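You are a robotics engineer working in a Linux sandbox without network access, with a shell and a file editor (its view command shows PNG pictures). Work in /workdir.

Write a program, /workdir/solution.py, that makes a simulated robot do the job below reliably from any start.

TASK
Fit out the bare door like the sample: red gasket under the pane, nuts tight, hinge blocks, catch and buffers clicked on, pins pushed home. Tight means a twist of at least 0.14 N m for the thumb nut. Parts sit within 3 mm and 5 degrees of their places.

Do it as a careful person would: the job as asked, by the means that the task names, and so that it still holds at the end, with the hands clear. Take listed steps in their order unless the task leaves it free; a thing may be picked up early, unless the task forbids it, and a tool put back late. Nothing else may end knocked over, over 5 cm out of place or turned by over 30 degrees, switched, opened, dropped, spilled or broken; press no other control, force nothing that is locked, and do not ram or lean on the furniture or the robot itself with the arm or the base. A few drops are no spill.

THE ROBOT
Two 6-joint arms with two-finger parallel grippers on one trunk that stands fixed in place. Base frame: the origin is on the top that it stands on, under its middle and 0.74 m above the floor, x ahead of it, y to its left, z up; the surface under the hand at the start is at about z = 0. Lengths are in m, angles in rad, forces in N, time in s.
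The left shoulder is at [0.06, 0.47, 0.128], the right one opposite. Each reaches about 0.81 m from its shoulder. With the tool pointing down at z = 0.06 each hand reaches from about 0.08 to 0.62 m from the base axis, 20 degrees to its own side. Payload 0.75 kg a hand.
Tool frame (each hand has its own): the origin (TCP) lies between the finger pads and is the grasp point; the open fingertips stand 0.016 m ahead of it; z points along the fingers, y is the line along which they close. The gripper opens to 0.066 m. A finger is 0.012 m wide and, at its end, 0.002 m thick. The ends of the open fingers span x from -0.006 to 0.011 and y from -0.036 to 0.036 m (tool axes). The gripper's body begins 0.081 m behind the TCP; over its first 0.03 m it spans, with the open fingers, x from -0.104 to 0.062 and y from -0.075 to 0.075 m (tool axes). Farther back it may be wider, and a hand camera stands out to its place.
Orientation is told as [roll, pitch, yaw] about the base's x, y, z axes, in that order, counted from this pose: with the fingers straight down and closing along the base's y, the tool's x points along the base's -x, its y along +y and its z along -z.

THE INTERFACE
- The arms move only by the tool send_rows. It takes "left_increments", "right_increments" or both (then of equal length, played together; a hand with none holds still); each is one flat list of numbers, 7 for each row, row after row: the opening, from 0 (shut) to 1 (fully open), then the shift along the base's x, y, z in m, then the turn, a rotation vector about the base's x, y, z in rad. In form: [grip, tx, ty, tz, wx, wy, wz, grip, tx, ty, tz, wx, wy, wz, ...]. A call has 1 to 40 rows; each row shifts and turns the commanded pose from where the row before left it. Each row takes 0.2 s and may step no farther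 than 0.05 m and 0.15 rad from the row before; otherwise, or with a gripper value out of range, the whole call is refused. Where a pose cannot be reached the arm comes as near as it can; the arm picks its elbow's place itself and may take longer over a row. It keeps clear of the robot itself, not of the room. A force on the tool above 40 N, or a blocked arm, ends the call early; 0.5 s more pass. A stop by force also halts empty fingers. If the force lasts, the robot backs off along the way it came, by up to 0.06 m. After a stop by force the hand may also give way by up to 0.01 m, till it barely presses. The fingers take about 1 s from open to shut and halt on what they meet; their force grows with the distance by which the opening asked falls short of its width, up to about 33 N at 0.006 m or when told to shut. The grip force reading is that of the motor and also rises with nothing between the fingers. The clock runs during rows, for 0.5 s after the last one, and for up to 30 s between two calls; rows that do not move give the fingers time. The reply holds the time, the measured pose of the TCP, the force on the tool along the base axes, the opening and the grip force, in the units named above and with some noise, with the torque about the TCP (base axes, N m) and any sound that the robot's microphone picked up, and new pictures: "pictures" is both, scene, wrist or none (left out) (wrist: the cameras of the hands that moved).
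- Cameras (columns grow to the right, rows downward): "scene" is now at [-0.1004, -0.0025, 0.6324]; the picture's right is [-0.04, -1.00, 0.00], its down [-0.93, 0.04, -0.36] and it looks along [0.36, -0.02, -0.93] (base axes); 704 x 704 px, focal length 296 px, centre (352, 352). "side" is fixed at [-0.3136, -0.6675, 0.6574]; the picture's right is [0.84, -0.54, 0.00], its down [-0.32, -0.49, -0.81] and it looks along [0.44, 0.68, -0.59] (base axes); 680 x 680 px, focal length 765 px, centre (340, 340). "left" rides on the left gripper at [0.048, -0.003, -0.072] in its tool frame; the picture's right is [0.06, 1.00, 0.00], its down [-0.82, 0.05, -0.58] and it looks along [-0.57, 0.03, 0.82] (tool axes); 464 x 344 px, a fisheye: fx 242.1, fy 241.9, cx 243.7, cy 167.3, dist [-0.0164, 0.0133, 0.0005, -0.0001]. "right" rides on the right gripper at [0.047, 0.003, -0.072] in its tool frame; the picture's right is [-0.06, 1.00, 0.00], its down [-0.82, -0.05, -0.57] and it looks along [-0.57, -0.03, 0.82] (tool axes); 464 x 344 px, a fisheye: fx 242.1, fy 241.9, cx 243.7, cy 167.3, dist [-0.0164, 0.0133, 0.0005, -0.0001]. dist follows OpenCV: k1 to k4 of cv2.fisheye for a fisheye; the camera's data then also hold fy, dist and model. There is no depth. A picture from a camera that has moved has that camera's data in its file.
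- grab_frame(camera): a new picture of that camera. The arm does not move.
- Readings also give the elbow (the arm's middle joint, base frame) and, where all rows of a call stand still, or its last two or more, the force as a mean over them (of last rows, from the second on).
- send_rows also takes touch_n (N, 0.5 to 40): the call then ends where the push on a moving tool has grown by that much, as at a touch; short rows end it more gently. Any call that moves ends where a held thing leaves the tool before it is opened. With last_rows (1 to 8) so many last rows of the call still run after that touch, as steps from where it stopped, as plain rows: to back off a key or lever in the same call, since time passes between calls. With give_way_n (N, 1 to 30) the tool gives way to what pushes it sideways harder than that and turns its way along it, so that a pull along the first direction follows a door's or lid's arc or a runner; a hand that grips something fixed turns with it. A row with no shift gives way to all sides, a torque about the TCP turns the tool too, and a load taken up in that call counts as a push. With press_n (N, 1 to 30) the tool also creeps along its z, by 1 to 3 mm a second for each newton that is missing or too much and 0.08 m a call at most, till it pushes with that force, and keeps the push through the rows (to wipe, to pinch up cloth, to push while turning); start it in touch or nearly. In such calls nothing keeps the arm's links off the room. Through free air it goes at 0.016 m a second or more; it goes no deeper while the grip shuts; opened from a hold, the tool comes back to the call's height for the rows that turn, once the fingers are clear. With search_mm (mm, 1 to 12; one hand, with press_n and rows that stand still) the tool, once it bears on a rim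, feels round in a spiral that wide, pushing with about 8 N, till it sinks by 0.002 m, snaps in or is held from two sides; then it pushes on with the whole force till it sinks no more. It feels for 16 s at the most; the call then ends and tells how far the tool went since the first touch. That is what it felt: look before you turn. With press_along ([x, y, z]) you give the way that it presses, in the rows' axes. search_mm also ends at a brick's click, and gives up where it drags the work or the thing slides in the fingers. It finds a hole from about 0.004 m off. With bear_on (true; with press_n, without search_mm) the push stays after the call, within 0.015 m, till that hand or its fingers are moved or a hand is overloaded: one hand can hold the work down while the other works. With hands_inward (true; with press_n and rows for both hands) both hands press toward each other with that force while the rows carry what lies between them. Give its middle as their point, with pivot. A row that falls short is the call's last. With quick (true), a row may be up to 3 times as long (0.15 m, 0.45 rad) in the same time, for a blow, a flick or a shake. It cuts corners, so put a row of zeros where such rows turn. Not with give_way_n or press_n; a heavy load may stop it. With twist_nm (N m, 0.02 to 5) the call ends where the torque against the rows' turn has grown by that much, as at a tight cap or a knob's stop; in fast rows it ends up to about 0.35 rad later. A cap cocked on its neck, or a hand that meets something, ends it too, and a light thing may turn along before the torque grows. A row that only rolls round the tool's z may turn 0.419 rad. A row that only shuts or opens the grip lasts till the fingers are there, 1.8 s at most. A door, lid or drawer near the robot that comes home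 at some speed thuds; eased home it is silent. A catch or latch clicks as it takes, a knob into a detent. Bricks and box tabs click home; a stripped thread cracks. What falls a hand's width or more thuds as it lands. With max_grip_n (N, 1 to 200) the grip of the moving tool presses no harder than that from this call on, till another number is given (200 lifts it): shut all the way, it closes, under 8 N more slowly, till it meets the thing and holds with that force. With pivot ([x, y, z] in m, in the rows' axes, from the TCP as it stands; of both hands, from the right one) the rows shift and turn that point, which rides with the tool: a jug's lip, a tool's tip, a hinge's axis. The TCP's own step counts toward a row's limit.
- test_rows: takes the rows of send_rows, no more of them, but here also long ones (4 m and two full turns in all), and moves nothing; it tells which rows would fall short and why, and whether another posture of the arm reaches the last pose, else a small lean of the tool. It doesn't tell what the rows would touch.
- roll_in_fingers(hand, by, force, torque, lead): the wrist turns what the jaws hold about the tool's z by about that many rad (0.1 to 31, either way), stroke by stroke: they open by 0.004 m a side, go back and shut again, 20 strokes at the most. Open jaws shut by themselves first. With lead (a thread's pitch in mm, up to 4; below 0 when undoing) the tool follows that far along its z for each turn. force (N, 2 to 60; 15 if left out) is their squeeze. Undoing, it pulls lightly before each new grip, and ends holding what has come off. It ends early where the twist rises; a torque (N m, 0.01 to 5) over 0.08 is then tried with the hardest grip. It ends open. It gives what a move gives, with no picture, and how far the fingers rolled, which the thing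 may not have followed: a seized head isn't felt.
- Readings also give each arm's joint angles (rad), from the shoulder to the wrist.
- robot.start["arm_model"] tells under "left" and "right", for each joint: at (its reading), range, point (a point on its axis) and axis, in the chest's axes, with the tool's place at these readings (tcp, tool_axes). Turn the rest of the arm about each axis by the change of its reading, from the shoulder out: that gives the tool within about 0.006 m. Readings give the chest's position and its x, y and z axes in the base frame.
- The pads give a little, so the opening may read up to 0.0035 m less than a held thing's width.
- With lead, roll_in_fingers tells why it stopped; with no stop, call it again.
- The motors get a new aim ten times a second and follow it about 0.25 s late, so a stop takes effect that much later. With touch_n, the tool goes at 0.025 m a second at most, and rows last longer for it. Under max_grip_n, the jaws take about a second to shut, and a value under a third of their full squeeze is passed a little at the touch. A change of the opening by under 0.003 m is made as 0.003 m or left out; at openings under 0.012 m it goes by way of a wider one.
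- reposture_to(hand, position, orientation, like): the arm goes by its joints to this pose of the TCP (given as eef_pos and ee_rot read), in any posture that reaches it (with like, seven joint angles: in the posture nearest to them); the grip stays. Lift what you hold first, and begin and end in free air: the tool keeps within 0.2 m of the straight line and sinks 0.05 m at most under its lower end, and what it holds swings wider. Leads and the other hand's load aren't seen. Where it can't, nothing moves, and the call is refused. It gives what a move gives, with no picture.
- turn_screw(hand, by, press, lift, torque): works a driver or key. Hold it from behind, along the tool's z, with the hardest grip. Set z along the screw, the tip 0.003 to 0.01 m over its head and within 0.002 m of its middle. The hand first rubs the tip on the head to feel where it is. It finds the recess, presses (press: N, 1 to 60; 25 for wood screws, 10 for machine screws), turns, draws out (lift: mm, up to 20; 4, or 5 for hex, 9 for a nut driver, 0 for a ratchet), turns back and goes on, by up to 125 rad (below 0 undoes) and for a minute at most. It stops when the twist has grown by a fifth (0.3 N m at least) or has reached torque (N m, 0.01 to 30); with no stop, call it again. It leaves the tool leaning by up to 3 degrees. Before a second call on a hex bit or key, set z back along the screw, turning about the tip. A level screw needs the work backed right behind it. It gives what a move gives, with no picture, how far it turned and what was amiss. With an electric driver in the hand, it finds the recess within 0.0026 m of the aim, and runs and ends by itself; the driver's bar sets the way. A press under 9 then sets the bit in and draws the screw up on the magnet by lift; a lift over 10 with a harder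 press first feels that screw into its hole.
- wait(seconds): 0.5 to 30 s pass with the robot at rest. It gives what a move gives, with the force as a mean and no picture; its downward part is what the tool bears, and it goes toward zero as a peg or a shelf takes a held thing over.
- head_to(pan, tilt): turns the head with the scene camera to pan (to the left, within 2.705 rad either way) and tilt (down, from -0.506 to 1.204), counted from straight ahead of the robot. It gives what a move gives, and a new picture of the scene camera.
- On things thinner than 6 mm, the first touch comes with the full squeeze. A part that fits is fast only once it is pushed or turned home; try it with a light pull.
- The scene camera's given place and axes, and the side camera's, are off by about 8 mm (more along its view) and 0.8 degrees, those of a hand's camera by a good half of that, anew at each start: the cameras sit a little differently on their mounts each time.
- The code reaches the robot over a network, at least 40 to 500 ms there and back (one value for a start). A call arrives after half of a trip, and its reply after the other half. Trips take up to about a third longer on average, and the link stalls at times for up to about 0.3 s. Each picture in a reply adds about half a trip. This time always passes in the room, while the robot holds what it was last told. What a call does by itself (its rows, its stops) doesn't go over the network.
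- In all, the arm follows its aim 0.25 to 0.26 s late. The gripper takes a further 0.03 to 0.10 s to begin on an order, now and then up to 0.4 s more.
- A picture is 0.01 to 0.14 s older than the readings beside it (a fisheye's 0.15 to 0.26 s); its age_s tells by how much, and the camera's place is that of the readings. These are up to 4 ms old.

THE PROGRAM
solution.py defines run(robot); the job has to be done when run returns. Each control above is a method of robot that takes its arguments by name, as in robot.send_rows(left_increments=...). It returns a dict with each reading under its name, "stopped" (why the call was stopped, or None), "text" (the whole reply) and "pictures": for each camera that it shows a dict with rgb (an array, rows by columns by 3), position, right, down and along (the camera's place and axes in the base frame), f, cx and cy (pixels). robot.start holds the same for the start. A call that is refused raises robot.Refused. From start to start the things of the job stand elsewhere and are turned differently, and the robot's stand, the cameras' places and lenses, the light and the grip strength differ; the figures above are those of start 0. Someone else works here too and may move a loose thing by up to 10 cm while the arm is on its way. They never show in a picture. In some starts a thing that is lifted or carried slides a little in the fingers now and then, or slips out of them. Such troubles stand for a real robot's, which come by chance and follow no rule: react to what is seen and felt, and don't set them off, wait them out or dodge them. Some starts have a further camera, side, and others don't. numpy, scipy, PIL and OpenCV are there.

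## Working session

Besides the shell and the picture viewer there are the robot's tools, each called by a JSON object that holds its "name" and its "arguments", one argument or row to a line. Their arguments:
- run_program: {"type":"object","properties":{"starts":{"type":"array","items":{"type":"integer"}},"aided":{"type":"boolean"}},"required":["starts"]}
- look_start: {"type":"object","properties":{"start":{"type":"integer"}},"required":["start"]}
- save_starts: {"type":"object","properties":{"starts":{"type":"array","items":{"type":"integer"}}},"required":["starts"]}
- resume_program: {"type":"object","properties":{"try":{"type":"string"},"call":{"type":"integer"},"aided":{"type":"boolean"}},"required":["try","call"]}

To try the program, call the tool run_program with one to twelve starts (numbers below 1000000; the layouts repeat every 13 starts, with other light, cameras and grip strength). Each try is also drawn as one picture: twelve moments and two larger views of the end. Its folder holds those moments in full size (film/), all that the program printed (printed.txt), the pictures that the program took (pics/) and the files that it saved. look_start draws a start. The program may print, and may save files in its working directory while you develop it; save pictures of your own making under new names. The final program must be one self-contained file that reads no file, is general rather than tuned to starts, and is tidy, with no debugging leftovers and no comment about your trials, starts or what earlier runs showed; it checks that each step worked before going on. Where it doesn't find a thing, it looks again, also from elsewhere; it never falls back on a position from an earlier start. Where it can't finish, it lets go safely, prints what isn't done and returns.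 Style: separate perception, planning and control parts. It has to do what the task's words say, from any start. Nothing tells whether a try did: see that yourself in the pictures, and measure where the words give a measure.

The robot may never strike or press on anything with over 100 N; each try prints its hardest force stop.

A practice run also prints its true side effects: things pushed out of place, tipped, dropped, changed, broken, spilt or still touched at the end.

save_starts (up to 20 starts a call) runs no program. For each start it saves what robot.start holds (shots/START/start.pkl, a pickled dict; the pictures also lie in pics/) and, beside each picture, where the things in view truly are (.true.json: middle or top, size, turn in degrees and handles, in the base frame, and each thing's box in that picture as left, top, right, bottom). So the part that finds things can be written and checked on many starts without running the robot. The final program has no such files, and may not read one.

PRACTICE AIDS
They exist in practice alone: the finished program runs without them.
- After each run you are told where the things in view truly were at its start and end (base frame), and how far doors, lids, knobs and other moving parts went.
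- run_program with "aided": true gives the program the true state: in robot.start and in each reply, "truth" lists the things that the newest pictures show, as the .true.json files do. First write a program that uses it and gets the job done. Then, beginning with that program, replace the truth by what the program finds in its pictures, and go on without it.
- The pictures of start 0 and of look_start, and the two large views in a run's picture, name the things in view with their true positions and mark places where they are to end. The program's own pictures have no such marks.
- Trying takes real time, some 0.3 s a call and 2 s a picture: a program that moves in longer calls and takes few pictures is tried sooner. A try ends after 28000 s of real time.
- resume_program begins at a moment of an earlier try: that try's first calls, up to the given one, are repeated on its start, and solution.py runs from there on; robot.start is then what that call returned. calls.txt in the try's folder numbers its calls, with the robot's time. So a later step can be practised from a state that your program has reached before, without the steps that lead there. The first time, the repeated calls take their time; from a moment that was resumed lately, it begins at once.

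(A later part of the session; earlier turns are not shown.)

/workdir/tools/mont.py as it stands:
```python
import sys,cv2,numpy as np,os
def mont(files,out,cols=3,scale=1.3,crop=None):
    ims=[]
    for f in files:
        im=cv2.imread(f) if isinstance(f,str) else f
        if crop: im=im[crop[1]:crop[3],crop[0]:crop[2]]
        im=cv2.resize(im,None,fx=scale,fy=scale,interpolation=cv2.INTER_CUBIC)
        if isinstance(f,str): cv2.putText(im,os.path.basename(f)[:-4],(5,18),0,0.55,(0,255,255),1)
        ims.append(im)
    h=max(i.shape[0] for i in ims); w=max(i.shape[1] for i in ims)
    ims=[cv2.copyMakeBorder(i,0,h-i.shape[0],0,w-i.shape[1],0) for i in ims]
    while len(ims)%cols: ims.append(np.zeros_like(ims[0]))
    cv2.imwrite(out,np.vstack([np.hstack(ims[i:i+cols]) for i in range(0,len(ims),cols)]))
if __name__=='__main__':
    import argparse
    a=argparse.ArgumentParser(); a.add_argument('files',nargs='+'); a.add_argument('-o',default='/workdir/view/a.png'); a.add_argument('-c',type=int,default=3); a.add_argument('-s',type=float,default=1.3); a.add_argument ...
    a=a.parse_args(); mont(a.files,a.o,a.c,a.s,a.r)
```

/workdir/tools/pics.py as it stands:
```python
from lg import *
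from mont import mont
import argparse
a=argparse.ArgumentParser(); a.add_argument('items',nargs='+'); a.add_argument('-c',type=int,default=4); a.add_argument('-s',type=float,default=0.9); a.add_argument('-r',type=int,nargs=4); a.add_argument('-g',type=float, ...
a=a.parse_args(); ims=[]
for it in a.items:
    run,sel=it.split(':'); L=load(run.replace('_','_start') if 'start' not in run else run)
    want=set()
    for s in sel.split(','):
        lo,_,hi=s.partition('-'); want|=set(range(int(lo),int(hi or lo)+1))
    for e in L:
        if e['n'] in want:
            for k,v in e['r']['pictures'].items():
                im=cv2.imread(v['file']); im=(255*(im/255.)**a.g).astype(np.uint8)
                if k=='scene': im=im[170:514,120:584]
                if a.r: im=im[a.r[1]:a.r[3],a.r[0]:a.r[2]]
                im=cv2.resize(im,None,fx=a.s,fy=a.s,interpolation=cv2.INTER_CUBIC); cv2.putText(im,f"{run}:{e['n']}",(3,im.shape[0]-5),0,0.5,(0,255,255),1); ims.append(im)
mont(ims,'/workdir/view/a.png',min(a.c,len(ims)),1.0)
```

```bash
cd /workdir && cat src/20_view.py src/30_calib.py
```

```text
# ======================================================================================================
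# Perception: pictures
# ======================================================================================================

class View:
    """A picture with its lens, the pose it was taken from, and its colours sorted by paint."""

    def __init__(self, picture):
        self.rgb = picture["rgb"].astype(np.float32)
        self.focal = np.array([picture["f"], picture.get("fy", picture["f"])])
        self.centre = np.array([picture["cx"], picture["cy"]])
        self.fisheye = np.array(picture["dist"]) if picture.get("model") == "fisheye" else None
        axes = np.array([picture["right"], picture["down"], picture["along"]]).T
        self.pose = frame(picture["position"], Rotation.from_matrix(axes).as_matrix())
        self.clear = np.ones(self.rgb.shape[:2], np.float32)    # 0 where the robot's own fingers are
        self.paints = {}

    def project(self, points, pose=None):
        pose = self.pose if pose is None else pose
        local = (np.asarray(points) - pose[:3, 3]) @ pose[:3, :3]
        if self.fisheye is None:
            return local[..., :2] / np.maximum(local[..., 2:], 1e-3) * self.focal + self.centre
        radius = length(local[..., :2]) + 1e-12
        angle = np.arctan2(radius, local[..., 2])
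        bent = angle * np.polyval(np.r_[self.fisheye[::-1], 1], np.minimum(angle, 1.5) ** 2)
        return local[..., :2] * (bent / radius)[..., None] * self.focal + self.centre

    def shows(self, pixels, margin=3):
        size = np.array(self.rgb.shape[1::-1])
        return np.all((pixels > margin) & (pixels < size - 1 - margin), axis=-1)

    @staticmethod
    def sample(image, pixels):
        grid = np.clip(pixels, -9, 9999).reshape(len(pixels), -1, 2).astype(np.float32)
        values = cv2.remap(image, grid[..., 0], grid[..., 1], cv2.INTER_LINEAR)
        return values.reshape(pixels.shape[:-1] + image.shape[2:])

    def paint(self, name):
        """Where the picture shows this paint, from 0 to 1."""
        if not self.paints:
            self.paints = sort_paints(self.rgb)
        return self.paints[name]

    def level(self, name):
        """An image that falls where one steps off a thing of this paint."""
        red, green, blue = np.moveaxis(self.rgb, -1, 0)
        if name == "chrome":
            return self.rgb.min(-1) - self.rgb.max(-1)
        return {"steel": red, "white": red, "black": -green, "brass": red - blue, "blue": blue - green,
                "red": red - green, "green": green - np.maximum(red, blue)}[name]

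    def trace(self, pixels, normals, reach, paint, beyond=None):
        """Follow each outward normal to where the paint ends. Gives these pixels and which were found."""
        steps = np.arange(-reach - 5, reach + 5.01, 0.5)
        across = normals[:, ::-1] * [1, -1]
        line = pixels[:, None] + steps[None, :, None] * normals[:, None]

        def profile(image):
            return sum(self.sample(image, line + k * across[:, None]) for k in (-1, 0, 1)) / 3

        def window(values, first, last):
            return np.mean([values[:, spots + k] for k in range(first, last + 1)], 0)

        spots = np.arange(10, len(steps) - 10)
        inner = profile(self.paint(paint))
        outer = profile(self.paint(beyond)) if beyond else 1 - inner
        level = profile(np.ascontiguousarray(self.level(paint)))
        fall = window(level, -2, -1) - window(level, 1, 2)
        fitting = np.minimum(1, 2.5 * window(inner, -6, -1)) * window(outer, 4, 8)
        merit = np.where(fitting > 0.7, np.clip(fall, 0, None) ** 0.5, 0) / (1 + (steps[spots] / reach) ** 2)
        rows, best = np.arange(len(pixels)), merit.argmax(1)
        near = spots[best][:, None] + np.arange(-5, 5)
        drop = np.maximum(level[rows[:, None], near] - level[rows[:, None], near + 1], 0)
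        drop = np.maximum(drop - 0.4 * drop.max(1, keepdims=True), 0) + 1e-9
        found = pixels + ((drop * (steps[near] + 0.25)).sum(1) / drop.sum(1))[:, None] * normals
        clear = np.minimum(self.sample(self.clear, found), self.sample(self.clear, found + 2 * normals)) > 0.99
        return found, (merit.max(1) > 0) & (fall[rows, best] > 8) & self.shows(found) & clear

    def outline(self, kind, pose):
        """The convex outline, in pixels, of a part at this pose."""
        return cv2.convexHull(self.project(apply(pose, np.vstack(kind.bodies))).astype(np.float32))[:, 0]

    def without(self, kind, pose):
        """This view with a part blanked out."""
        view = copy(self)
        cover = cv2.fillConvexPoly(np.zeros_like(self.clear), np.round(self.outline(kind, pose)).astype(np.int32), 1)
        view.clear = self.clear * (1 - cv2.dilate(cover, np.ones((7, 7), np.uint8)))
        return view

    def normals(self, points, along, outward, pose=None):
        """Pixels of points on edges, and the edges' outward normals in the picture."""
        pixels = self.project(points, pose)
        normals = unit((self.project(points + 1e-4 * along, pose) - pixels)[:, ::-1] * [1, -1])
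        side = np.sum(normals * (self.project(points + 1e-4 * outward, pose) - pixels), 1)
        return pixels, normals * np.where(side < 0, -1, 1)[:, None]


def sort_paints(rgb):
    """Masks of the paints on the bench, judged against the green of its mat."""
    red, green, blue = np.moveaxis(cv2.GaussianBlur(rgb, (0, 0), 0.7), -1, 0)
    greenness = (green - red) / (green + red + 8)
    blueness = (blue - green) / (blue + green + 8)
    matlike = (greenness > 0.1) & (greenness < 0.42) & (blueness > -0.22) & (blueness < -0.02) & (green > 55)
    enough = matlike.sum() > 300
    mat_green = np.median(green[matlike]) if enough else 125.0
    mat_greenness = np.median(greenness[matlike]) if enough else 0.25
    mat_blueness = np.median(blueness[matlike]) if enough else -0.12
    greenish = greenness > 0.55 * mat_greenness
    blue_paint = (blueness > 0.1) & (greenness > 0.1) & (blue > 0.45 * mat_green)
    green_paint = greenish & (blueness < mat_blueness - 0.11) & (green > 0.4 * mat_green)
    black = (green < 0.42 * mat_green) | (~greenish & (green < 0.9 * mat_green))
    warm = (greenness < 0.08) & (red - blue > 0.16 * red + 8)
    red_paint = (greenness < -0.16) & (red - green > 1.2 * (green - blue) + 8)
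    grey = ~greenish & ~warm & ~blue_paint
    masks = {"mat": greenish & ~blue_paint & ~green_paint & (green > 0.36 * mat_green),
             "steel": grey & (green > 0.55 * mat_green),
             "white": ~greenish & ~blue_paint & (green > 0.6 * mat_green) & (red - blue < 0.25 * red + 8),
             "black": black & ~warm & ~blue_paint & ~green_paint,
             "chrome": grey,
             "colour": ~grey,
             "wood": warm & ~red_paint,
             "brass": (warm & ~red_paint) | (grey & (green > 1.15 * mat_green)),
             "red": red_paint,
             "blue": blue_paint,
             "green": green_paint}
    return {name: mask.astype(np.float32) for name, mask in masks.items()}


def bench_grid(centre, half, cell):
    """Points of a level grid: rows run along x, columns along y."""
    x, y = (c + np.arange(-round(h / cell), round(h / cell) + 1) * cell for c, h in zip(centre, half))
    return np.stack(np.meshgrid(x, y, [0.0], indexing="ij"), -1)[:, :, 0]


def door_edges(window):
    """Points on the door's rim, and on its window: places, directions, outward normals, side numbers."""
    rows = []
    outlines = [(DOOR_HALF, RIM_Z, 1, 0.002)] + [(WINDOW_HALF, FLOOR_Z, -1, 0.005)] * window
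    for half, height, facing, corner in outlines:
        for axis in (0, 1):
            for sign in (1, -1):
                along, outward = np.eye(3)[1 - axis], np.eye(3)[axis] * sign
                number = rows[-1][-1] + 1 if rows else 0
                for s in np.arange(corner - half[1 - axis], half[1 - axis] - corner + 1e-9, 0.002):
                    place = outward * half[axis] + along * s + UP * height
                    rows.append(np.r_[place, along, outward * facing, number])
    rows = np.array(rows)
    return rows[:, :3], rows[:, 3:6], rows[:, 6:9], rows[:, 9].astype(int)


def search_door(view, centre, reach, yaws):
    """The door's likeliest pose within reach of centre, and how much of its rim was seen (0 to 1)."""
    cell = 0.002
    grid = bench_grid(centre, np.array(reach) + 0.16, cell)
    pixels = view.project(grid + UP * RIM_Z)
    steel, mat = (view.sample(view.paint(name), pixels) for name in ("steel", "mat"))
    points, _, outward, _ = door_edges(window=False)
    best = (-1.0, None)
    for yaw in yaws:
        score = -0.5
        for image, offset in ((steel - mat, -0.005), (mat - steel, 0.005)):
            template = np.zeros((161, 161), np.float32)
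            cells = np.round(apply(flat(0, 0, 0, yaw), points + offset * outward) / cell).astype(int) + 80
            np.add.at(template, (cells[:, 0], cells[:, 1]), 0.5 / len(points))
            score = score + 0.25 + cv2.matchTemplate(image, template, cv2.TM_CCORR)
        row, column = np.unravel_index(score.argmax(), score.shape)
        if score.max() > best[0]:
            best = (score.max(), flat(*grid[row + 80, column + 80, :2], 0, yaw))
    return best[1], best[0]


def finger_edges(width):
    """Points on the outline of both fingers in the tool frame, as door_edges gives them."""
    rows = []
    for sign in (-1, 1):
        for (a, b), count, outward in zip(FINGER_EDGES, (6, 24, 20), ((0, -1, 0), (0, -1, 0), (1, 0, 0))):
            mirror, number = np.array([1, sign, 1]), rows[-1][-1] + 1 if rows else 0
            for s in np.linspace(0, 1, count):
                place = (a + s * (b - a) + [0, width / 2, 0]) * mirror
                rows.append(np.r_[place, unit(b - a) * mirror, outward * mirror, number])
    rows = np.array(rows)
    return rows[:, :3], rows[:, 3:6], rows[:, 6:9], rows[:, 9].astype(int)


def finger_cover(view, mount, width):
    """1 where a hand's camera sees past the fingers, 0 on them and on the hand behind them."""
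    clear = cv2.circle(np.zeros(view.rgb.shape[:2], np.uint8), view.centre.astype(int).tolist(), 245, 1, -1)
    _, back, ridge = FINGER_EDGES
    knuckle = 1e-3 * np.array([[18, 25, -31], [23, 28, -37], [23, 200, -38], [-20, 200, -80]])
    corners = np.vstack([back[::-1], [[-0.0013, 0, TIP], [0.0082, 0, TIP]], ridge, knuckle,
                         [[-0.04, 0, -0.08], [-0.04, -width / 2, -0.062], [-0.025, 0.006, -0.048]]])
    outline = np.vstack([np.linspace(a, b, 8) for a, b in zip(corners, np.roll(corners, -1, 0))])
    for sign in (-1, 1):
        pixels = view.project((outline + [0, width / 2, 0]) * [1, sign, 1], mount)
        cv2.fillPoly(clear, [np.round(pixels).astype(np.int32)], 0)
    return cv2.erode(clear, np.ones((3, 3), np.uint8)).astype(np.float32)


def robust_fit(misfit, groups, mean, covariance, start, blur):
    """Most likely values for edge misfits (pixels) and a Gaussian prior; also their covariance.

    All points share an unknown bias, and each group another one; points far off count for little."""
    count, biases = len(mean), groups.max() + 2
    member = np.c_[np.eye(biases - 1)[groups], np.ones(len(groups))]
    prior = np.diag(np.r_[np.zeros(count), np.full(biases - 1, 0.3 ** -2), 0.6 ** -2])
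    prior[:count, :count] = np.linalg.inv(covariance)
    values, centre = np.r_[start, np.zeros(biases)], np.r_[mean, np.zeros(biases)]
    for scale in (2 * blur, blur, blur):
        errors, jacobian = misfit(values[:count])
        errors, jacobian = errors + member @ values[count:], np.hstack([jacobian, member])
        weights = 1 / (scale ** 2 + errors ** 2)
        information = jacobian.T @ (jacobian * weights[:, None]) + prior
        values = values - np.linalg.solve(information, jacobian.T @ (weights * errors) + prior @ (values - centre))
    return values[:count], np.linalg.inv(information)[:count, :count], misfit(values[:count])[0] + values[-1]


def part_edges(kind, eye):
    """Points on a part's outline as seen from a place in its own frame, as door_edges gives them."""
    bodies = kind.bodies
    ahead = unit(np.vstack(bodies).mean(0) - eye)
    across = np.linalg.svd(ahead[None])[2][1:]

    def flatten(points):
        return (1e3 * ((points - eye) @ across.T) / ((points - eye) @ ahead)[..., None]).astype(np.float32)

    hulls = [body[cv2.convexHull(flatten(body), returnPoints=False)[:, 0]] for body in bodies]
    rows, spacing = [], max(0.0007, kind.size[1] / 30)
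    for number, hull in enumerate(hulls):
        others = [flatten(other) for other in hulls if other is not hull]
        for a, b in zip(hull, np.roll(hull, -1, 0)):
            count = max(1, int(length(b - a) / spacing))
            shares = (np.arange(count) + 0.5) / count
            direction = flatten(b) - flatten(a)
            group = 8 * number + int(np.round(np.arctan2(*direction) / (np.pi / 4))) % 8
            for point in a + shares[:, None] * (b - a):
                if all(cv2.pointPolygonTest(other, flatten(point).tolist(), True) < -8 for other in others):
                    rows.append(np.r_[point, unit(b - a), point - bodies[number].mean(0), group])
    rows = np.array(rows)
    if kind is NUT:     # its knurled side mirrors what is round it, so the top's near edge is not sure to show
        rows = rows[np.sum(unit(rows[:, 6:8]) * unit(eye - rows[:, :3])[:, :2], 1) < 0.12]
    return rows[:, :3], rows[:, 3:6], rows[:, 6:9], rows[:, 9].astype(int)


@dataclass
class Fit:
    """Values at which a model's edges fall where a picture shows them."""
    values: np.ndarray
    covariance: np.ndarray
    surprise: float         # their squared distance from the prior, in its own spreads
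    shown: np.ndarray       # how many points of each side are in clear view
    support: np.ndarray     # how many of them agree

    @property
    def share(self):
        return self.support.sum() / max(self.shown.sum(), 1)


def fit_edges(view, edges, camera_of, mean, covariance, paint, beyond, reaches, least):
    """Fit values, for which camera_of gives the camera's pose in the model's frame. None if it is not seen."""
    points, along, outward, groups = edges
    values = mean
    for reach in reaches:
        pixels, normals = view.normals(points, along, outward, camera_of(values))
        found, seen = view.trace(pixels, normals, reach, paint, beyond)
        if seen.sum() < least:
            return None

        def misfit(at):
            camera = camera_of(at)
            errors, by_twist = slopes(lambda twist: np.sum(
                (view.project(points[seen], nudged(camera, twist)) - found[seen]) * normals[seen], 1), np.zeros(6))
            return errors, by_twist @ slopes(lambda x: gap(camera, camera_of(x)), at)[1]

        values, narrowed, errors = robust_fit(misfit, groups[seen], mean, covariance, values, max(0.5, reach / 6))
    close = np.abs(errors) < 1.4
    if close.sum() < max(least, 0.6 * len(close)):
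        return None
    in_view = view.shows(pixels) & (view.sample(view.clear, pixels + 2 * normals) > 0.99)
    return Fit(values, narrowed, (values - mean) @ np.linalg.solve(covariance, values - mean),
               *(np.bincount(some, minlength=groups.max() + 1) for some in (groups[in_view], groups[seen][close])))


# ======================================================================================================
# Perception: where the hands, their cameras and the door truly are
# ======================================================================================================

class Calibration:
    """A Kalman filter over each arm's joint errors, its camera's mount, the door's pose and that of a part."""

    OFFSETS, SAG, MOUNT, DRIFT = slice(0, 6), 6, slice(7, 13), slice(13, 19)
    ARM_SPREAD = np.r_[0.02, 0.015, 0.015, 0.04, 0.04, 0.04, 0.01, [0.005] * 3, [0.007] * 3,
                       [0.0006] * 3, [0.003] * 3]
    DOOR, PART = np.arange(38, 41), np.arange(41, 44)

    def __init__(self, start):
        self.chains = {side: Chain(start, side) for side in SIDES}
        self.slots = {side: np.arange(19) + 19 * i for i, side in enumerate(SIDES)}
        self.mounts = {side: inverse(read_pose(start, side)) @ View(start["pictures"][side]).pose for side in SIDES}
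        self.state = np.zeros(44)
        self.covariance = np.diag(np.r_[self.ARM_SPREAD, self.ARM_SPREAD, np.ones(6)] ** 2)
        self.window_open = True

    @property
    def door(self):
        return self.place(self.DOOR)

    def place(self, thing):
        x, y, yaw = self.state[thing]
        return flat(x, y, 0, yaw)

    def assume(self, thing, pose, spread, turn):
        """Begin anew with the door or a part at about this pose."""
        self.state[thing] = pose[0, 3], pose[1, 3], yaw_of(pose)
        self.covariance[thing] = self.covariance[:, thing] = 0
        self.doubt(thing, spread, turn)

    def doubt(self, thing, spread, turn):
        self.covariance[thing, thing] += np.array([spread, spread, turn]) ** 2

    def travelled(self, side, joint_change):
        """The small posture-bound part of the error is forgotten as the arm moves on."""
        keep = np.exp(-length(joint_change * [1, 1, 1, 1, 1, 0.3]) / 0.6 - 0.01)
        drift = self.slots[side][self.DRIFT]
        self.state[drift] *= keep
        self.covariance[drift] *= keep
        self.covariance[:, drift] *= keep
        self.covariance[drift, drift] += (1 - keep ** 2) * self.ARM_SPREAD[self.DRIFT] ** 2

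    def joint_errors(self, own, joints):
        stretch = np.sin(joints[1] + 0.2) + np.sin(joints[1] + joints[2]) - 1.5
        return own[self.OFFSETS] + own[self.SAG] * stretch * np.eye(6)[1]

    def tool(self, side, joints, own=None):
        own = self.state[self.slots[side]] if own is None else own
        return nudged(self.chains[side].pose(joints + self.joint_errors(own, joints)), own[self.DRIFT])

    def mount(self, side, own=None):
        own = self.state[self.slots[side]] if own is None else own
        return nudged(self.mounts[side], own[self.MOUNT])

    def camera(self, side, joints):
        return self.tool(side, joints) @ self.mount(side)

    def joints_for(self, side, goal, near):
        """The joint readings at which the tool truly stands at the goal."""
        own = self.state[self.slots[side]]
        true = self.chains[side].solve(nudged(goal, -own[self.DRIFT]), near + self.joint_errors(own, near))
        return true - self.joint_errors(own, true - self.joint_errors(own, near))

    def adopt(self, slots, values, covariance):
        """Take over sharper values for some slots of the state, and let the rest follow."""
        spread = self.covariance[np.ix_(slots, slots)]
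        gain = self.covariance[:, slots] @ np.linalg.inv(spread)
        self.state = self.state + gain @ (values - self.state[slots])
        self.covariance = self.covariance - gain @ (spread - covariance) @ gain.T
        self.covariance = (self.covariance + self.covariance.T) / 2

    def learn(self, view, slots, edges, camera_of, *looks, plausible=lambda fit: True):
        """Fit some slots of the state to a picture. None if it does not show what is expected."""
        fit = fit_edges(view, edges, camera_of, self.state[slots], self.covariance[np.ix_(slots, slots)], *looks)
        self.last = fit  #DEV
        if fit is None or fit.surprise > 50 or not plausible(fit):
            return None
        self.adopt(slots, fit.values, fit.covariance)
        return fit

    def learn_fingers(self, view, side, width):
        return self.learn(view, self.slots[side][self.MOUNT], finger_edges(width),
                          lambda twist: nudged(self.mounts[side], twist), "black", None, (30, 20, 10, 5, 3), 60)

    def seen_from(self, side, joints, thing, lie=np.eye(4)):
        """The slots on which the camera's pose in a thing's frame depends, and that pose as their function."""
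        def camera_of(values):
            camera = self.tool(side, joints, values[:19]) @ self.mount(side, values[:19])
            return inverse(flat(*values[19:21], 0, values[21]) @ lie) @ camera

        return np.r_[self.slots[side], thing], camera_of

    def learn_roughly(self, side, joints, seen):
        """Take in that the door seems to stand at about this pose to a hand's camera."""
        slots, camera_of = self.seen_from(side, joints, self.DOOR)
        camera, spread = self.camera(side, joints), self.covariance[np.ix_(slots, slots)]
        error, rates = slopes(lambda values: gap(seen, camera @ inverse(camera_of(values)))[[0, 1, 5]], self.state[slots])
        gain = spread @ rates.T @ np.linalg.inv(rates @ spread @ rates.T + np.diag([0.004, 0.004, 0.03]) ** 2)
        self.adopt(slots, self.state[slots] - gain @ error, spread - gain @ rates @ spread)

    def learn_door(self, view, side, joints, reaches=(8, 4, 3)):
        def whole(fit):
            shown, support = (counts[:4].reshape(2, 2).sum(1) for counts in (fit.shown, fit.support))
            return not np.any((shown >= 25) & (support < 0.15 * shown))

        slots, camera_of = self.seen_from(side, joints, self.DOOR)
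        return self.learn(view, slots, door_edges(self.window_open), camera_of, "steel", "mat", reaches, 30,
                          plausible=whole)

    def learn_part(self, view, side, joints, kind, lie):
        slots, camera_of = self.seen_from(side, joints, self.PART, lie)
        edges = part_edges(kind, camera_of(self.state[slots])[:3, 3])
        return self.learn(view, slots, edges, camera_of, kind.paint, None, (6, 3, 2), 0.25 * len(edges[0]))


def read_pose(reply, side):
    turn = Rotation.from_euler("xyz", reply[side + "_ee_rot"]).as_matrix()
    return frame(reply[side + "_eef_pos"], turn) @ FINGERS_DOWN
```

```bash
cd /workdir && for s in 44 46; do echo "=== $s"; awk '/TAKE.*hinge pin/{f=1} f' runs/016_start$s/notes.txt | grep -v "    dip\|  door ok\|  held \|locate" | cut -c1-170 | head -120; done
```

```text
=== 44
[717 1301s] TAKE right hinge pin [ 260.2 -257.4   14.0]
[720 1305s]   grasp turn 0 lean 0.0 crowd 0.03 1
[724 1314s]   gripped w 4.6 miss [ 0.9  0.9  1.6  6.2 -5.1 -1.7] F [-1.9 -1.2  1.8]
[725 1316s] PLACE right hinge pin at (-8, 0) mm on the door
[729 1325s]   lower [-0.6 -1.0 18.3] F [ 0.8  1.4  1.9]
[730 1326s]   lower [ 0.0 -0.9 11.9] F [-0.7  0.6  1.7]
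[731 1327s]   lower [-0.6  0.8  4.7] F [-0.2  1.2  2.1]
[732 1329s]   lower [ 0.2  0.2 -2.2] F [ 1.7  0.1  4.3]
[735 1337s] TAKE left hinge pin [164.1 -24.9  12.0]
[738 1343s]   grasp turn 0 lean 0.0 crowd 0.14 1
[742 1350s]   gripped w 4.9 miss [-0.3 -1.0  1.0  2.8 -0.2  6.6] F [-1.4  3.6  2.4]
[744 1351s] PLACE left hinge pin at (-80, 52) mm on the door
[753 1374s]   helper miss [  0.6  -1.7  -0.3  -9.9   4.6 -10.1] F [-1.6 -5.9  9.2]
[754 1377s]   > send_rows STOP:stopped in row 10 (right hand): the force on the tool passed its limit at 44 N (the readings are from after the stop); the commanded pose i
[754 1377s]   helper miss [ -1.2  -5.9  -1.3 -58.8  18.1  -9.5] F [ 1.6  1.5  0.4]
[759 1383s]   pin before [ 0.0  0.0] [-0.6  3.1 -2.1 12.9  7.7 -2.4] F [-2.9  4.7 -0.2]
[760 1385s]   pin touch [-1.3  0.7 -2.0 -8.5  9.0  3.8] F [-1.4  0.7  0.2]
[761 1388s]   shove 8 gone 16.4 [ 2.7 16.3 -3.3] F [  2.7 -12.8   0.4] helper [ 0.7  1.3  1.6]
[762 1390s]   shove 13 gone 35.3 [ 1.1 36.1 -2.8] F [ -0.9 -13.5   0.0] helper [-0.5  0.0  0.3]
[764 1394s]   door REJECTED sur 25 share 0.56 11/22 0/59 61/61 17/17 [ 0.0  0.0  0.0  0.0  0.0  0.0]
[764 1394s]   pin short [-2.0  5.8 -1.4]
[769 1403s]   behind [-0.2  0.3 -6.9  7.2  7.1 -6.1] F [-2.0  3.2 16.2]
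[770 1406s]   shove 12 gone 21.2 [-1.6 21.7 -7.4] F [-1.1 -8.2  6.2] helper [ 0.3 -0.4 -0.1]
[774 1414s]   SEATED shortfall 5.0
[778 1423s]   behind [-0.1  0.4 -6.8  8.2  1.8 -1.9] F [-1.7  5.7 13.7]
[779 1426s]   shove 14 gone 29.8 [ -5.0  31.1 -11.9] F [  0.4 -13.1   1.6] helper [-0.7 -0.1 -0.2]
[783 1434s]   SEATED shortfall 5.6
[787 1443s]   behind [ 0.7  0.5 -7.0  7.9  4.6 -8.3] F [-2.7  4.3 14.0]
[788 1446s]   shove 18 gone 33.0 [-2.5 33.6 -9.4] F [  0.0 -13.5   3.5] helper [-0.3  0.8  0.5]
[792 1455s]   SEATED shortfall 6.1
[792 1455s] TROUBLE it does not go home
[801 1472s]   helper miss [ -0.1  -1.9  -0.7 -14.2  -4.0  -4.3] F [-1.7 -3.3  9.1]
[802 1475s]   helper miss [ -0.4  -3.8  -0.5 -51.5   8.6  -6.8] F [ -7.2 -20.0  29.0]
[805 1482s]   behind [-0.9 -0.5 -7.0  8.1  1.3 -5.0] F [-1.1  5.8 17.5]
[806 1484s]   shove 12 gone 24.6 [ -6.1  25.3 -12.4] F [  3.0 -13.2  -0.4] helper [ -6.9 -17.1  27.0]
[810 1493s]   SEATED shortfall 5.2
[815 1503s]   behind [ 0.4  1.2 -7.2 16.9  5.8 -0.0] F [-2.6  5.8 16.5]
[816 1506s]   shove 14 gone 26.0 [-2.3 26.4 -6.9] F [-1.7 -9.7  8.4] helper [ -6.9 -13.6  27.1]
[820 1515s]   SEATED shortfall 5.1
[824 1523s]   behind [ 0.7  0.1 -7.2  3.8  4.2 -2.8] F [-1.7  5.2 15.8]
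[825 1526s]   shove 18 gone 25.4 [-2.1 25.7 -4.0] F [  1.9 -20.0   4.6] helper [ -6.0 -12.0  26.4]
[829 1535s]   SEATED shortfall 5.1
[829 1535s] TROUBLE it does not go home
[840 1550s]   helper miss [-0.1 -1.1 -0.8  0.2  5.6  0.9] F [-1.3 -3.9  9.4]
[841 1552s]   helper miss [ -0.6  -2.9  -0.5 -36.0  13.6  -0.3] F [ -7.9 -18.7  28.9]
[844 1559s]   behind [ 0.2  0.6 -7.5  9.6  4.0 -1.2] F [-3.2  6.4 15.9]
[845 1562s]   shove 12 gone 16.8 [-0.2 16.9  0.2] F [  0.8 -11.2  11.7] helper [ -6.5 -15.5  26.6]
[849 1570s]   SEATED shortfall 5.2
[853 1579s]   behind [ 0.9  0.6 -7.1  3.7  4.1  0.1] F [-2.8  3.2 15.8]
[854 1582s]   shove 14 gone 25.6 [-1.9 25.9 -7.3] F [  0.0 -10.7   4.4] helper [ -5.1 -13.4  26.2]
[858 1590s]   SEATED shortfall 5.0
[862 1599s]   behind [ 1.4  0.4 -7.2  4.6  2.1 -0.5] F [-4.0  4.3 17.0]
[863 1602s]   shove 18 gone 25.7 [-1.0 25.9 -3.6] F [  1.9 -18.2   3.8] helper [-4.6 -9.7 25.9]
[867 1611s]   SEATED shortfall 5.0
[867 1611s] TROUBLE it does not go home
[878 1625s]   helper miss [ -0.2  -1.8  -0.6 -10.5  14.5  -5.7] F [-1.4 -5.9 11.5]
[879 1628s]   helper miss [ -0.6  -2.6  -0.4 -43.8  24.1 -11.4] F [ -7.7 -19.3  28.8]
[882 1635s]   behind [-0.1 -0.2 -7.4  3.9  3.7 -2.0] F [-1.7  3.8 19.7]
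[883 1637s]   shove 12 gone 23.4 [ -5.5  24.0 -11.4] F [  0.8 -14.0   4.2] helper [ -7.3 -16.4  26.4]
[887 1646s]   SEATED shortfall 5.0
[891 1655s]   behind [-0.1  0.9 -7.2 13.3  8.3  0.3] F [-2.0  3.0 15.9]
[892 1658s]   shove 14 gone 25.3 [-3.8 25.7 -8.0] F [  0.1 -13.2   5.0] helper [ -5.5 -13.6  26.1]
[896 1666s]   SEATED shortfall 5.2
[900 1675s]   behind [ 1.2  0.7 -7.4 11.9 -0.6 -1.6] F [-2.3  2.1 16.3]
[901 1678s]   shove 18 gone 26.1 [-1.3 26.3 -4.5] F [  2.1 -21.4   2.6] helper [ -5.5 -10.6  26.1]
[905 1686s]   SEATED shortfall 5.0
[905 1686s] TROUBLE it does not go home
[916 1701s]   helper miss [ 0.8 -1.3 -0.8 -2.1 14.0  1.3] F [-1.0 -5.3  9.0]
[917 1704s]   helper miss [  0.4  -3.2  -0.4 -42.9  31.4  -1.2] F [ -7.0 -18.9  30.4]
[920 1710s]   behind [-0.5  1.1 -7.4 10.4  6.1 -2.5] F [-2.6  5.8 18.3]
[921 1713s]   shove 12 gone 24.9 [ -5.7  25.5 -11.5] F [-0.6 -8.1  5.3] helper [ -7.6 -16.3  28.4]
[925 1722s]   SEATED shortfall 4.9
[929 1730s]   behind [ 1.0  0.1 -7.4  5.0  1.7 -8.2] F [-3.9  4.4 16.8]
[930 1733s]   shove 14 gone 25.3 [-1.4 25.5 -5.1] F [-1.1 -8.1  8.2] helper [ -7.0 -14.8  27.4]
[934 1742s]   SEATED shortfall 5.0
[938 1751s]   behind [ 0.0  0.8 -7.3  2.0  3.5 -1.5] F [-1.5  3.3 17.5]
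[939 1753s]   shove 18 gone 25.9 [-2.5 26.2 -4.3] F [  2.6 -20.7   3.5] helper [ -6.3 -11.7  25.4]
[943 1762s]   SEATED shortfall 5.0
[943 1762s] TROUBLE it does not go home
[954 1777s]   helper miss [ 1.4 -0.9 -0.6 -4.8  8.1 -2.8] F [ -4.9 -11.8  14.6]
[955 1779s]   helper miss [ -0.2  -5.0  -0.4 -41.9  25.9  -7.2] F [ -7.1 -18.7  28.2]
[958 1786s]   behind [-0.2  0.8 -7.5  3.0 -2.4 -1.3] F [-1.2  3.5 18.7]
[959 1789s]   shove 12 gone 25.1 [ -5.0  25.6 -10.1] F [-0.7 -6.7  6.9] helper [ -8.6 -16.5  28.2]
[963 1798s]   SEATED shortfall 5.3
[968 1807s]   behind [ 0.7  1.1 -7.5 12.8  6.4 -5.7] F [-4.0  3.6 18.4]
[969 1810s]   shove 14 gone 19.6 [  0.2  19.6   0.2] F [  0.4 -10.0  14.7] helper [ -5.6 -14.8  24.8]
[973 1819s]   SEATED shortfall 5.1
[979 1830s]   behind [-0.5  1.6 -7.6 16.6  3.1 -0.5] F [-3.0  4.6 20.1]
[980 1832s]   shove 18 gone 25.7 [ -5.6  26.1 -10.2] F [  2.8 -21.9   4.3] helper [ -5.6 -10.9  25.4]
[984 1841s]   SEATED shortfall 5.2
[984 1841s] TROUBLE it does not go home
[995 1855s]   helper miss [ 0.6 -0.7 -0.6 -7.5  0.0 -3.9] F [-2.6 -7.8 11.4]
[996 1858s]   helper miss [ -0.4  -3.1  -0.5 -46.0  11.8  -9.0] F [ -7.3 -15.9  27.1]
[999 1865s]   behind [ 0.1  0.3 -7.4  5.7  3.7  2.0] F [-1.9  3.8 17.9]
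[1000 1867s]   shove 12 gone 23.7 [-4.0 24.1 -8.7] F [-1.9 -2.4  3.0] helper [ -6.2 -17.0  29.2]
[1004 1876s]   SEATED shortfall 5.3
[1008 1885s]   behind [-0.7  0.3 -7.4  7.4  1.7 -1.1] F [-1.9  6.5 14.9]
[1009 1887s]   shove 14 gone 25.0 [ -6.4  25.5 -11.0] F [  4.6 -21.0  -2.5] helper [ -5.2 -11.7  24.9]
[1013 1896s]   SEATED shortfall 5.1
[1017 1905s]   behind [-0.3  0.4 -7.4  5.3  1.8 -2.2] F [-2.6  6.4 17.1]
[1018 1907s]   shove 18 gone 25.4 [-5.0 25.8 -8.5] F [  3.5 -23.8  -1.5] helper [-4.3 -6.4 22.0]
[1022 1916s]   SEATED shortfall 5.3
[1022 1916s] TROUBLE it does not go home
[1033 1930s]   helper miss [-0.4 -0.6 -0.8 -2.1  1.9  0.8] F [-1.2 -3.0  8.2]
[1034 1933s]   helper miss [ -0.7  -1.7  -0.6 -34.4   7.9  -2.8] F [ -6.0 -17.1  28.4]
[1037 1940s]   behind [-0.1  0.8 -7.6  5.6  3.3 -1.6] F [-1.3  3.5 20.0]
[1038 1942s]   shove 12 gone 24.9 [ -5.2  25.2 -10.0] F [-1.9 -4.5  3.2] helper [ -6.0 -15.4  27.4]
[1042 1951s]   SEATED shortfall 5.2
[1046 1960s]   behind [-0.5  0.9 -7.5  3.3 -2.0 -2.7] F [-5.0  7.7 17.9]
[1047 1962s]   shove 14 gone 19.2 [-1.7 19.3  0.4] F [  0.9 -11.3  12.8] helper [ -5.6 -12.7  27.0]
[1051 1971s]   SEATED shortfall 5.3
[1056 1981s]   behind [-0.2  0.4 -7.8 16.6  1.1 -0.1] F [-3.6  9.9 19.5]
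[1057 1984s]   shove 18 gone 25.5 [-4.0 25.7 -5.1] F [  2.3 -19.6   7.4] helper [ -4.9 -10.7  23.9]
[1061 1992s]   SEATED shortfall 5.3
[1061 1992s] TROUBLE it does not go home
[1072 2006s]   helper miss [ 0.3 -0.8 -0.5  4.2  9.5 -5.9] F [-1.5 -5.9  9.4]
[1073 2009s]   helper miss [ -0.3  -2.8  -0.5 -28.7  16.7  -9.3] F [ -6.0 -18.1  29.2]
[1078 2018s]   behind [ 0.1 -1.8 -7.4  0.4  0.8 -0.9] F [-6.2 19.6 29.8]
[1079 2021s]   shove 12 gone 7.7 [-1.5  7.8  1.1] F [  1.2 -11.8  17.4] helper [ -6.1 -16.8  28.1]
[1080 2023s]   shove 15 gone 22.0 [-5.3 22.3 -7.3] F [  1.7 -20.3   6.7] helper [ -5.9 -13.5  27.1]
=== 46
[783 1390s] TAKE right hinge pin [ 301.5 -219.2   14.0]
[786 1398s]   grasp turn 0 lean 0.0 crowd 0.00 1
[791 1412s]   gripped w 9.5 miss [ -0.8   1.7   0.6   2.3   4.0 -10.7] F [ 0.1  0.1  4.2]
[792 1414s] PLACE right hinge pin at (8, 0) mm on the door
[796 1422s]   lower [-1.0  0.3 18.6] F [-0.6 -1.6  1.3]
[797 1424s]   lower [-2.6  0.7  8.5] F [-1.3 -6.1 -0.1]
[798 1425s]   lower [ 2.0 -0.9  3.3] F [-0.1 -1.5  1.2]
[799 1426s]   lower [ 2.2  0.0  0.7] F [ 3.1  4.5  8.0]
[800 1427s]   lower [ 1.6  0.0  0.9] F [-2.1 -7.3  2.2]
[803 1435s] TAKE left hinge pin [ 202.0   35.9   12.0]
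[806 1440s]   grasp turn 0 lean 0.0 crowd 0.18 1
[810 1446s]   gripped w 4.6 miss [ 0.9 -0.6  1.5  6.7  0.9  0.1] F [ 0.1 -0.5  4.0]
[812 1447s] PLACE left hinge pin at (-80, 52) mm on the door
[820 1463s]   helper miss [-0.4 -1.3 -1.8 -4.0 -2.1  0.3] F [-4.9 -7.3 15.2]
[821 1465s]   helper miss [ -0.4  -1.3  -1.9 -11.5  -5.3  -5.3] F [-4.3 -8.0 23.5]
[825 1470s]   pin before [ 0.0  0.0] [-1.2  1.9 -0.8 12.8  3.6 -0.2] F [ 1.5 -4.8 -2.3]
[826 1471s]   pin touch [  1.3  -4.5   0.8 -18.2  -9.1  -0.0] F [ 0.1 -0.5  1.0]
[827 1474s]   shove 8 gone 14.4 [-3.2 14.0 -0.2] F [ 3.2 -6.4  3.5] helper [-4.3 -8.1 23.5]
[828 1476s]   shove 13 gone 16.6 [-4.7 15.9  0.1] F [  6.0 -17.4  -2.7] helper [-4.0 -6.6 21.2]
[830 1480s]   pin short [-18.2   0.2  -1.8]
[834 1486s]   > send_rows STOP:stopped in row 3 (left hand): the force on the tool passed its limit at 44 N (the readings are from after the stop) (hand on the other arm)
[834 1486s] TROUBLE the left hand was stopped: stopped in row 3 (left hand): the force on the tool passed its limit at 44 N (the readings are from after the stop) (hand o
[843 1497s]   helper miss [-0.8 -1.1 -3.1 -5.1  0.6  1.7] F [-1.5 -4.8 11.8]
[844 1500s]   helper miss [ -0.7  -1.0  -3.0 -19.7  -0.7  -4.5] F [ -2.1 -10.0  25.1]
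[847 1503s]   behind [ 0.6 -0.9  0.8 -1.0 -1.1 -1.8] F [ 0.6 -0.8  1.4]
[848 1506s]   shove 12 gone 25.2 [-11.3  23.1  -4.5] F [  5.1 -16.4  -5.9] helper [-2.1 -7.2 22.7]
[849 1508s]   shove 15 gone 28.0 [-13.9  25.4  -4.1] F [  5.6 -19.7  -7.4] helper [-2.0 -3.1 20.8]
[853 1516s]   SEATED shortfall inf
[857 1524s]   behind [ 0.1 -0.4  0.2  4.7 -0.9 -5.4] F [ 0.6  0.0  1.2]
[858 1527s]   shove 14 gone 33.0 [-15.8  29.9  -5.1] F [  6.5 -19.2  -8.0] helper [-2.6 -1.1 21.9]
[859 1530s]   shove 20 gone 38.5 [-19.3  34.7  -2.8] F [  6.0 -22.4  -7.6] helper [-1.7  1.9 22.1]
[863 1538s]   SEATED shortfall inf
[867 1546s]   behind [ 0.4 -1.0  1.8 -5.5  6.3  0.8] F [ 0.6  1.7  1.8]
[868 1548s]   shove 18 gone 32.8 [-15.8  29.5  -4.1] F [  7.5 -23.2 -10.0] helper [-1.2  3.2 21.6]
[869 1551s]   shove 25 gone 37.5 [-19.0  33.5   1.0] F [  7.6 -29.0  -9.4] helper [-1.1  8.1 20.7]
[873 1559s]   SEATED shortfall inf
[873 1559s] TROUBLE it does not go home
[884 1570s]   helper miss [ -0.9  -1.3  -3.1 -13.5   0.7   3.3] F [-3.4 -8.5 16.0]
[885 1573s]   helper miss [ -1.0  -1.6  -3.2 -24.1  -1.7  -0.6] F [ -2.8 -12.2  24.6]
[888 1579s]   behind [ 0.4  0.1  0.1 -2.0  0.8 -0.2] F [-0.2  1.2  1.9]
[889 1581s]   shove 12 gone 35.0 [-14.8  32.0  -5.3] F [  5.2 -16.1  -7.6] helper [-3.8 -6.8 21.1]
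[890 1584s]   shove 15 gone 37.1 [-15.8  34.0  -1.4] F [  6.1 -19.5  -5.1] helper [-2.2 -5.1 22.5]
[894 1592s]   SEATED shortfall inf
[900 1602s]   behind [ 0.9 -1.1  0.1 -7.9 -4.4  1.4] F [ 0.3  1.6  0.7]
[901 1604s]   shove 14 gone 32.1 [-14.4  29.1  -1.6] F [  6.8 -18.9  -5.1] helper [-2.9 -5.7 22.7]
[902 1607s]   shove 20 gone 38.9 [-18.8  34.8  -1.0] F [  6.9 -22.9  -8.4] helper [-0.5  3.0 20.4]
[906 1615s]   SEATED shortfall inf
[910 1623s]   behind [-0.4 -0.8 -0.4 -3.7 -0.1  2.0] F [-0.7 -0.3  1.0]
[911 1626s]   shove 18 gone 34.4 [-12.8  32.0  -1.3] F [  7.3 -20.0  -5.4] helper [-2.1  1.1 22.5]
[912 1628s]   shove 25 gone 42.5 [-17.7  38.9  -0.1] F [  9.4 -28.4  -9.1] helper [-1.8  8.3 21.2]
[916 1636s]   SEATED shortfall -3.4
[919 1644s] TAKE right hinge pin [ 301.5 -219.2   14.0]
[924 1649s]   grasp turn 0 lean 0.0 crowd 0.03 1
[928 1657s]   gripped w 4.6 miss [ 1.1  1.6  0.3 -0.4 -4.2 -5.9] F [-2.1 -1.8  3.0]
[930 1659s] PLACE right hinge pin at (80, 52) mm on the door
[938 1676s]   helper miss [ 0.6 -0.2 -1.0  4.6  9.0 -1.6] F [-0.3  7.0  9.1]
[939 1679s]   > send_rows STOP:stopped in row 10 (left hand): the force on the tool passed its limit at 47 N (the readings are from after the stop); the commanded pose is
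[939 1679s]   helper miss [-3.5  7.7 -4.5 80.8 49.7 -4.7] F [ 0.7  0.3  0.9]
[943 1683s]   pin before [ 0.0  0.0] [ 1.6 -1.0  1.8 -4.2 -0.6  3.2] F [-1.9 -5.2 -0.1]
[944 1685s]   pin touch [ 1.1  2.2  1.1 13.8 11.2 -4.1] F [ 1.0  8.6 -5.1]
[945 1687s]   shove 8 gone 20.7 [  2.4 -21.1  -0.2] F [ 2.0 13.8 -3.2] helper [ 0.7  0.5  0.6]
[947 1691s]   door REJECTED sur 5 share 0.43 19/20 13/28 0/24 0/2 [ 0.0  0.0  0.0  0.0  0.0  0.0]
[947 1691s]   pin short [-14.3  -7.6  -2.3]
[953 1699s]   behind [ 0.0 -0.0  0.6  1.3 -0.5 -0.3] F [-2.1 -8.3 -0.5]
[954 1702s]   shove 12 gone 25.0 [  1.6 -25.6  -3.4] F [  2.6  13.6   0.1] helper [-0.9  0.2  1.6]
[958 1710s]   SEATED shortfall 0.2
[965 1735s] END
```

```bash
cd /workdir && cat tools/lg.py /tmp/t4.py /tmp/t3.py /tmp/t1.py; cat exp/j3.py; cat exp/k2.py
```

```text
import sys,pickle,glob,os; sys.path.insert(0,'/workdir/tools')
from core import *
np.set_printoptions(precision=1,suppress=True,linewidth=220,floatmode='fixed',sign=' ')
def load(run):
    L=[]; f=open(f'/workdir/runs/{run}/log.pkl','rb')
    while True:
        try: L.append(pickle.load(f))
        except (EOFError,pickle.UnpicklingError): break
    files=sorted(glob.glob(f'/workdir/runs/{run}/pics/*.png'),key=lambda p:int(os.path.basename(p).split('_')[0]))
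    by={}
    for p in files: by.setdefault(os.path.basename(p)[:-4].split('_')[1],[]).append(p)
    cnt={}
    for e in L:
        for k,v in e['r']['pictures'].items():
            i=cnt.get(k,0); cnt[k]=i+1
            v['file']=by[k][i] if i<len(by.get(k,[])) else None
    return L
def pic(e,cam):
    v=dict(e['r']['pictures'][cam]); v['rgb']=cv2.imread(v['file'])[...,::-1]; return v
def start_of(L):
    r=dict(L[0]['r']); r['pictures']={k:pic(L[0],k) for k in r['pictures']}; return r
def joints_of(ch,r,h): return ch.solve(read_pose(r,h),np.array(r[h+'_joint angles'])[Chain.MOVING])
def calib_at(L,i,st=None):
    """calibration as it was before call i+1 (after learning from picture i)"""
    C=Calibration(st or start_of(L)); p=L[min(i+1,len(L)-1)]['pre']; C.state=p['state'].copy(); C.covariance=p['cov'].copy(); C.window_open=p['window']; return C
import sys; sys.path.insert(0,'/workdir/tools')
from lg import *
import re
run,a,b,side=sys.argv[1],int(sys.argv[2]),int(sys.argv[3]),sys.argv[4]
L=load(run.replace('_','_start')); st=start_of(L); ch=Chain(st,side)
cur=None
for e in L:
    r=e['r']
    if side+'_eef_pos' in r:
        cur=read_pose(r,side)
        if a-3<=e['n']<=b: print(e['n'],'at',cur[:3,3]*1e3,'lean %.2f'%np.arccos(-cur[2,2]),'yaw %4.0f'%np.degrees(yaw_of(cur@FINGERS_DOWN)),np.array(r[side+'_joint angles'])*10)
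    if e['name']=='test_rows' and a<=e['n']<=b:
        p=cur.copy(); ps=[]
        for row in np.array(e['kw'][side+'_increments']).reshape(-1,7): p=nudged(p,row[1:]); ps.append(p)
        g=ps[-min(5,len(ps))]; w=apply(g,(0,0,-0.2))[:2]-ch.shoulder[:2]
        m=re.search(r'short: row ([\d, ]+)\(row \d+: ([^;]*);.*?short by ([\d.]+) m and ([\d.]+)',r['text'])
        print(e['n'],'n',len(ps),g[:3,3]*1e3,'lean %.2f'%np.arccos(-g[2,2]),'yaw %4.0f'%np.degrees(yaw_of(g@FINGERS_DOWN)),'wrist r %.0f'%(length(w)*1e3), m.groups() if m else 'OK')
import sys; sys.path.insert(0,'/workdir/tools')
from lg import *
run,a,b,side=sys.argv[1],int(sys.argv[2]),int(sys.argv[3]),sys.argv[4]
L=load(run.replace('_','_start'))
for e in L:
    r=e['r']
    if a<=e['n']<=b and side+'_eef_pos' in r:
        rows=np.array(e['kw'].get(side+'_increments',[0]*7)).reshape(-1,7)
        d=[x for x in (r.get('truth') or []) if 'bare' in x['name']]
        print(e['n'],'g%.0f n%d'%(rows[0,0]*66,len(rows)),'cmd',rows[:,1:4].sum(0)*1e3,'%.2f'%rows[:,6].sum(),'pos',np.array(r[side+'_eef_pos'])*1e3,'rot',np.array(r[side+'_ee_rot'])[:2]*1e3,'F',np.array(r[side+'_contact_force']),'Tz %.2f w %.1f'%(r[side+'_ft_torque'][2],r[side+'_grip_width']*1e3),(np.round(np.array(d[0]['centre'][:2])*1e3),d[0]['yaw']) if d else '', 'STOP' if r['stopped'] else '')
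import sys; sys.path.insert(0,'/workdir/tools')
from lg import *
run,a,b=sys.argv[1],int(sys.argv[2]),int(sys.argv[3]); pat=sys.argv[4]
L=load(run.replace('_','_start'))
for e in L:
    if a<=e['n']<=b:
        kw={k:(len(v)//7 if 'incr' in k else v) for k,v in e.get('kw',{}).items()}
        t=[(x['name'],np.round(np.array(x['centre'])*1e3).astype(int).tolist(),x['yaw'],x.get('tilt')) for x in (e['r'].get('truth') or []) if any(p in x['name'] for p in pat.split(','))]
        print(e['n'],e['name'],kw,list(e['r']['pictures']),t, e['r'].get('stopped') or '')
real_run = run


def run(robot):
    global SPY
    SPY = Spy(robot)
    try:
        real_run(SPY)
        SPY.grab_frame(camera="scene")
    except Exception:
        note(traceback.format_exc())
    note('END')
real_run = run


def run(robot):
    """gasket (forced low on start 31), then the catch passed over"""
    global SPY
    SPY = Spy(robot)
    try:
        rig = Rig(SPY); SPY.rig = rig
        job = Job(rig)
        if START == 31:
            clip = np.clip
            old = Laying.spring_in
            Laying.spring_in = lambda self, arm, pose: old(self, arm, raised(pose, -0.0055))
        for seat in SEATS[:2]:
            job.fit(seat)
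        job.fit(SEATS[10])
        for arm in rig.arms: arm.park()
        right = rig.arms[0]
        for place in ((0.132, -0.361, 0), (0.03, -0.08, 0), (0.0, -0.35, 0)):
            view, part = job.lookout.look_for(right, NUT, np.array(place))
            note('look', place, view and view.project(np.array(place)), part and part.pose[:3, 3] * 1e3)
        right.park()
    except Exception:
        note(traceback.format_exc())
    note('END')
```

```bash
cd /workdir && ./py tools/pics.py 016_46:853,863,894,916,958 016_44:774,810,867 -s 0.9 -c 4
```

```text
(no output)
```

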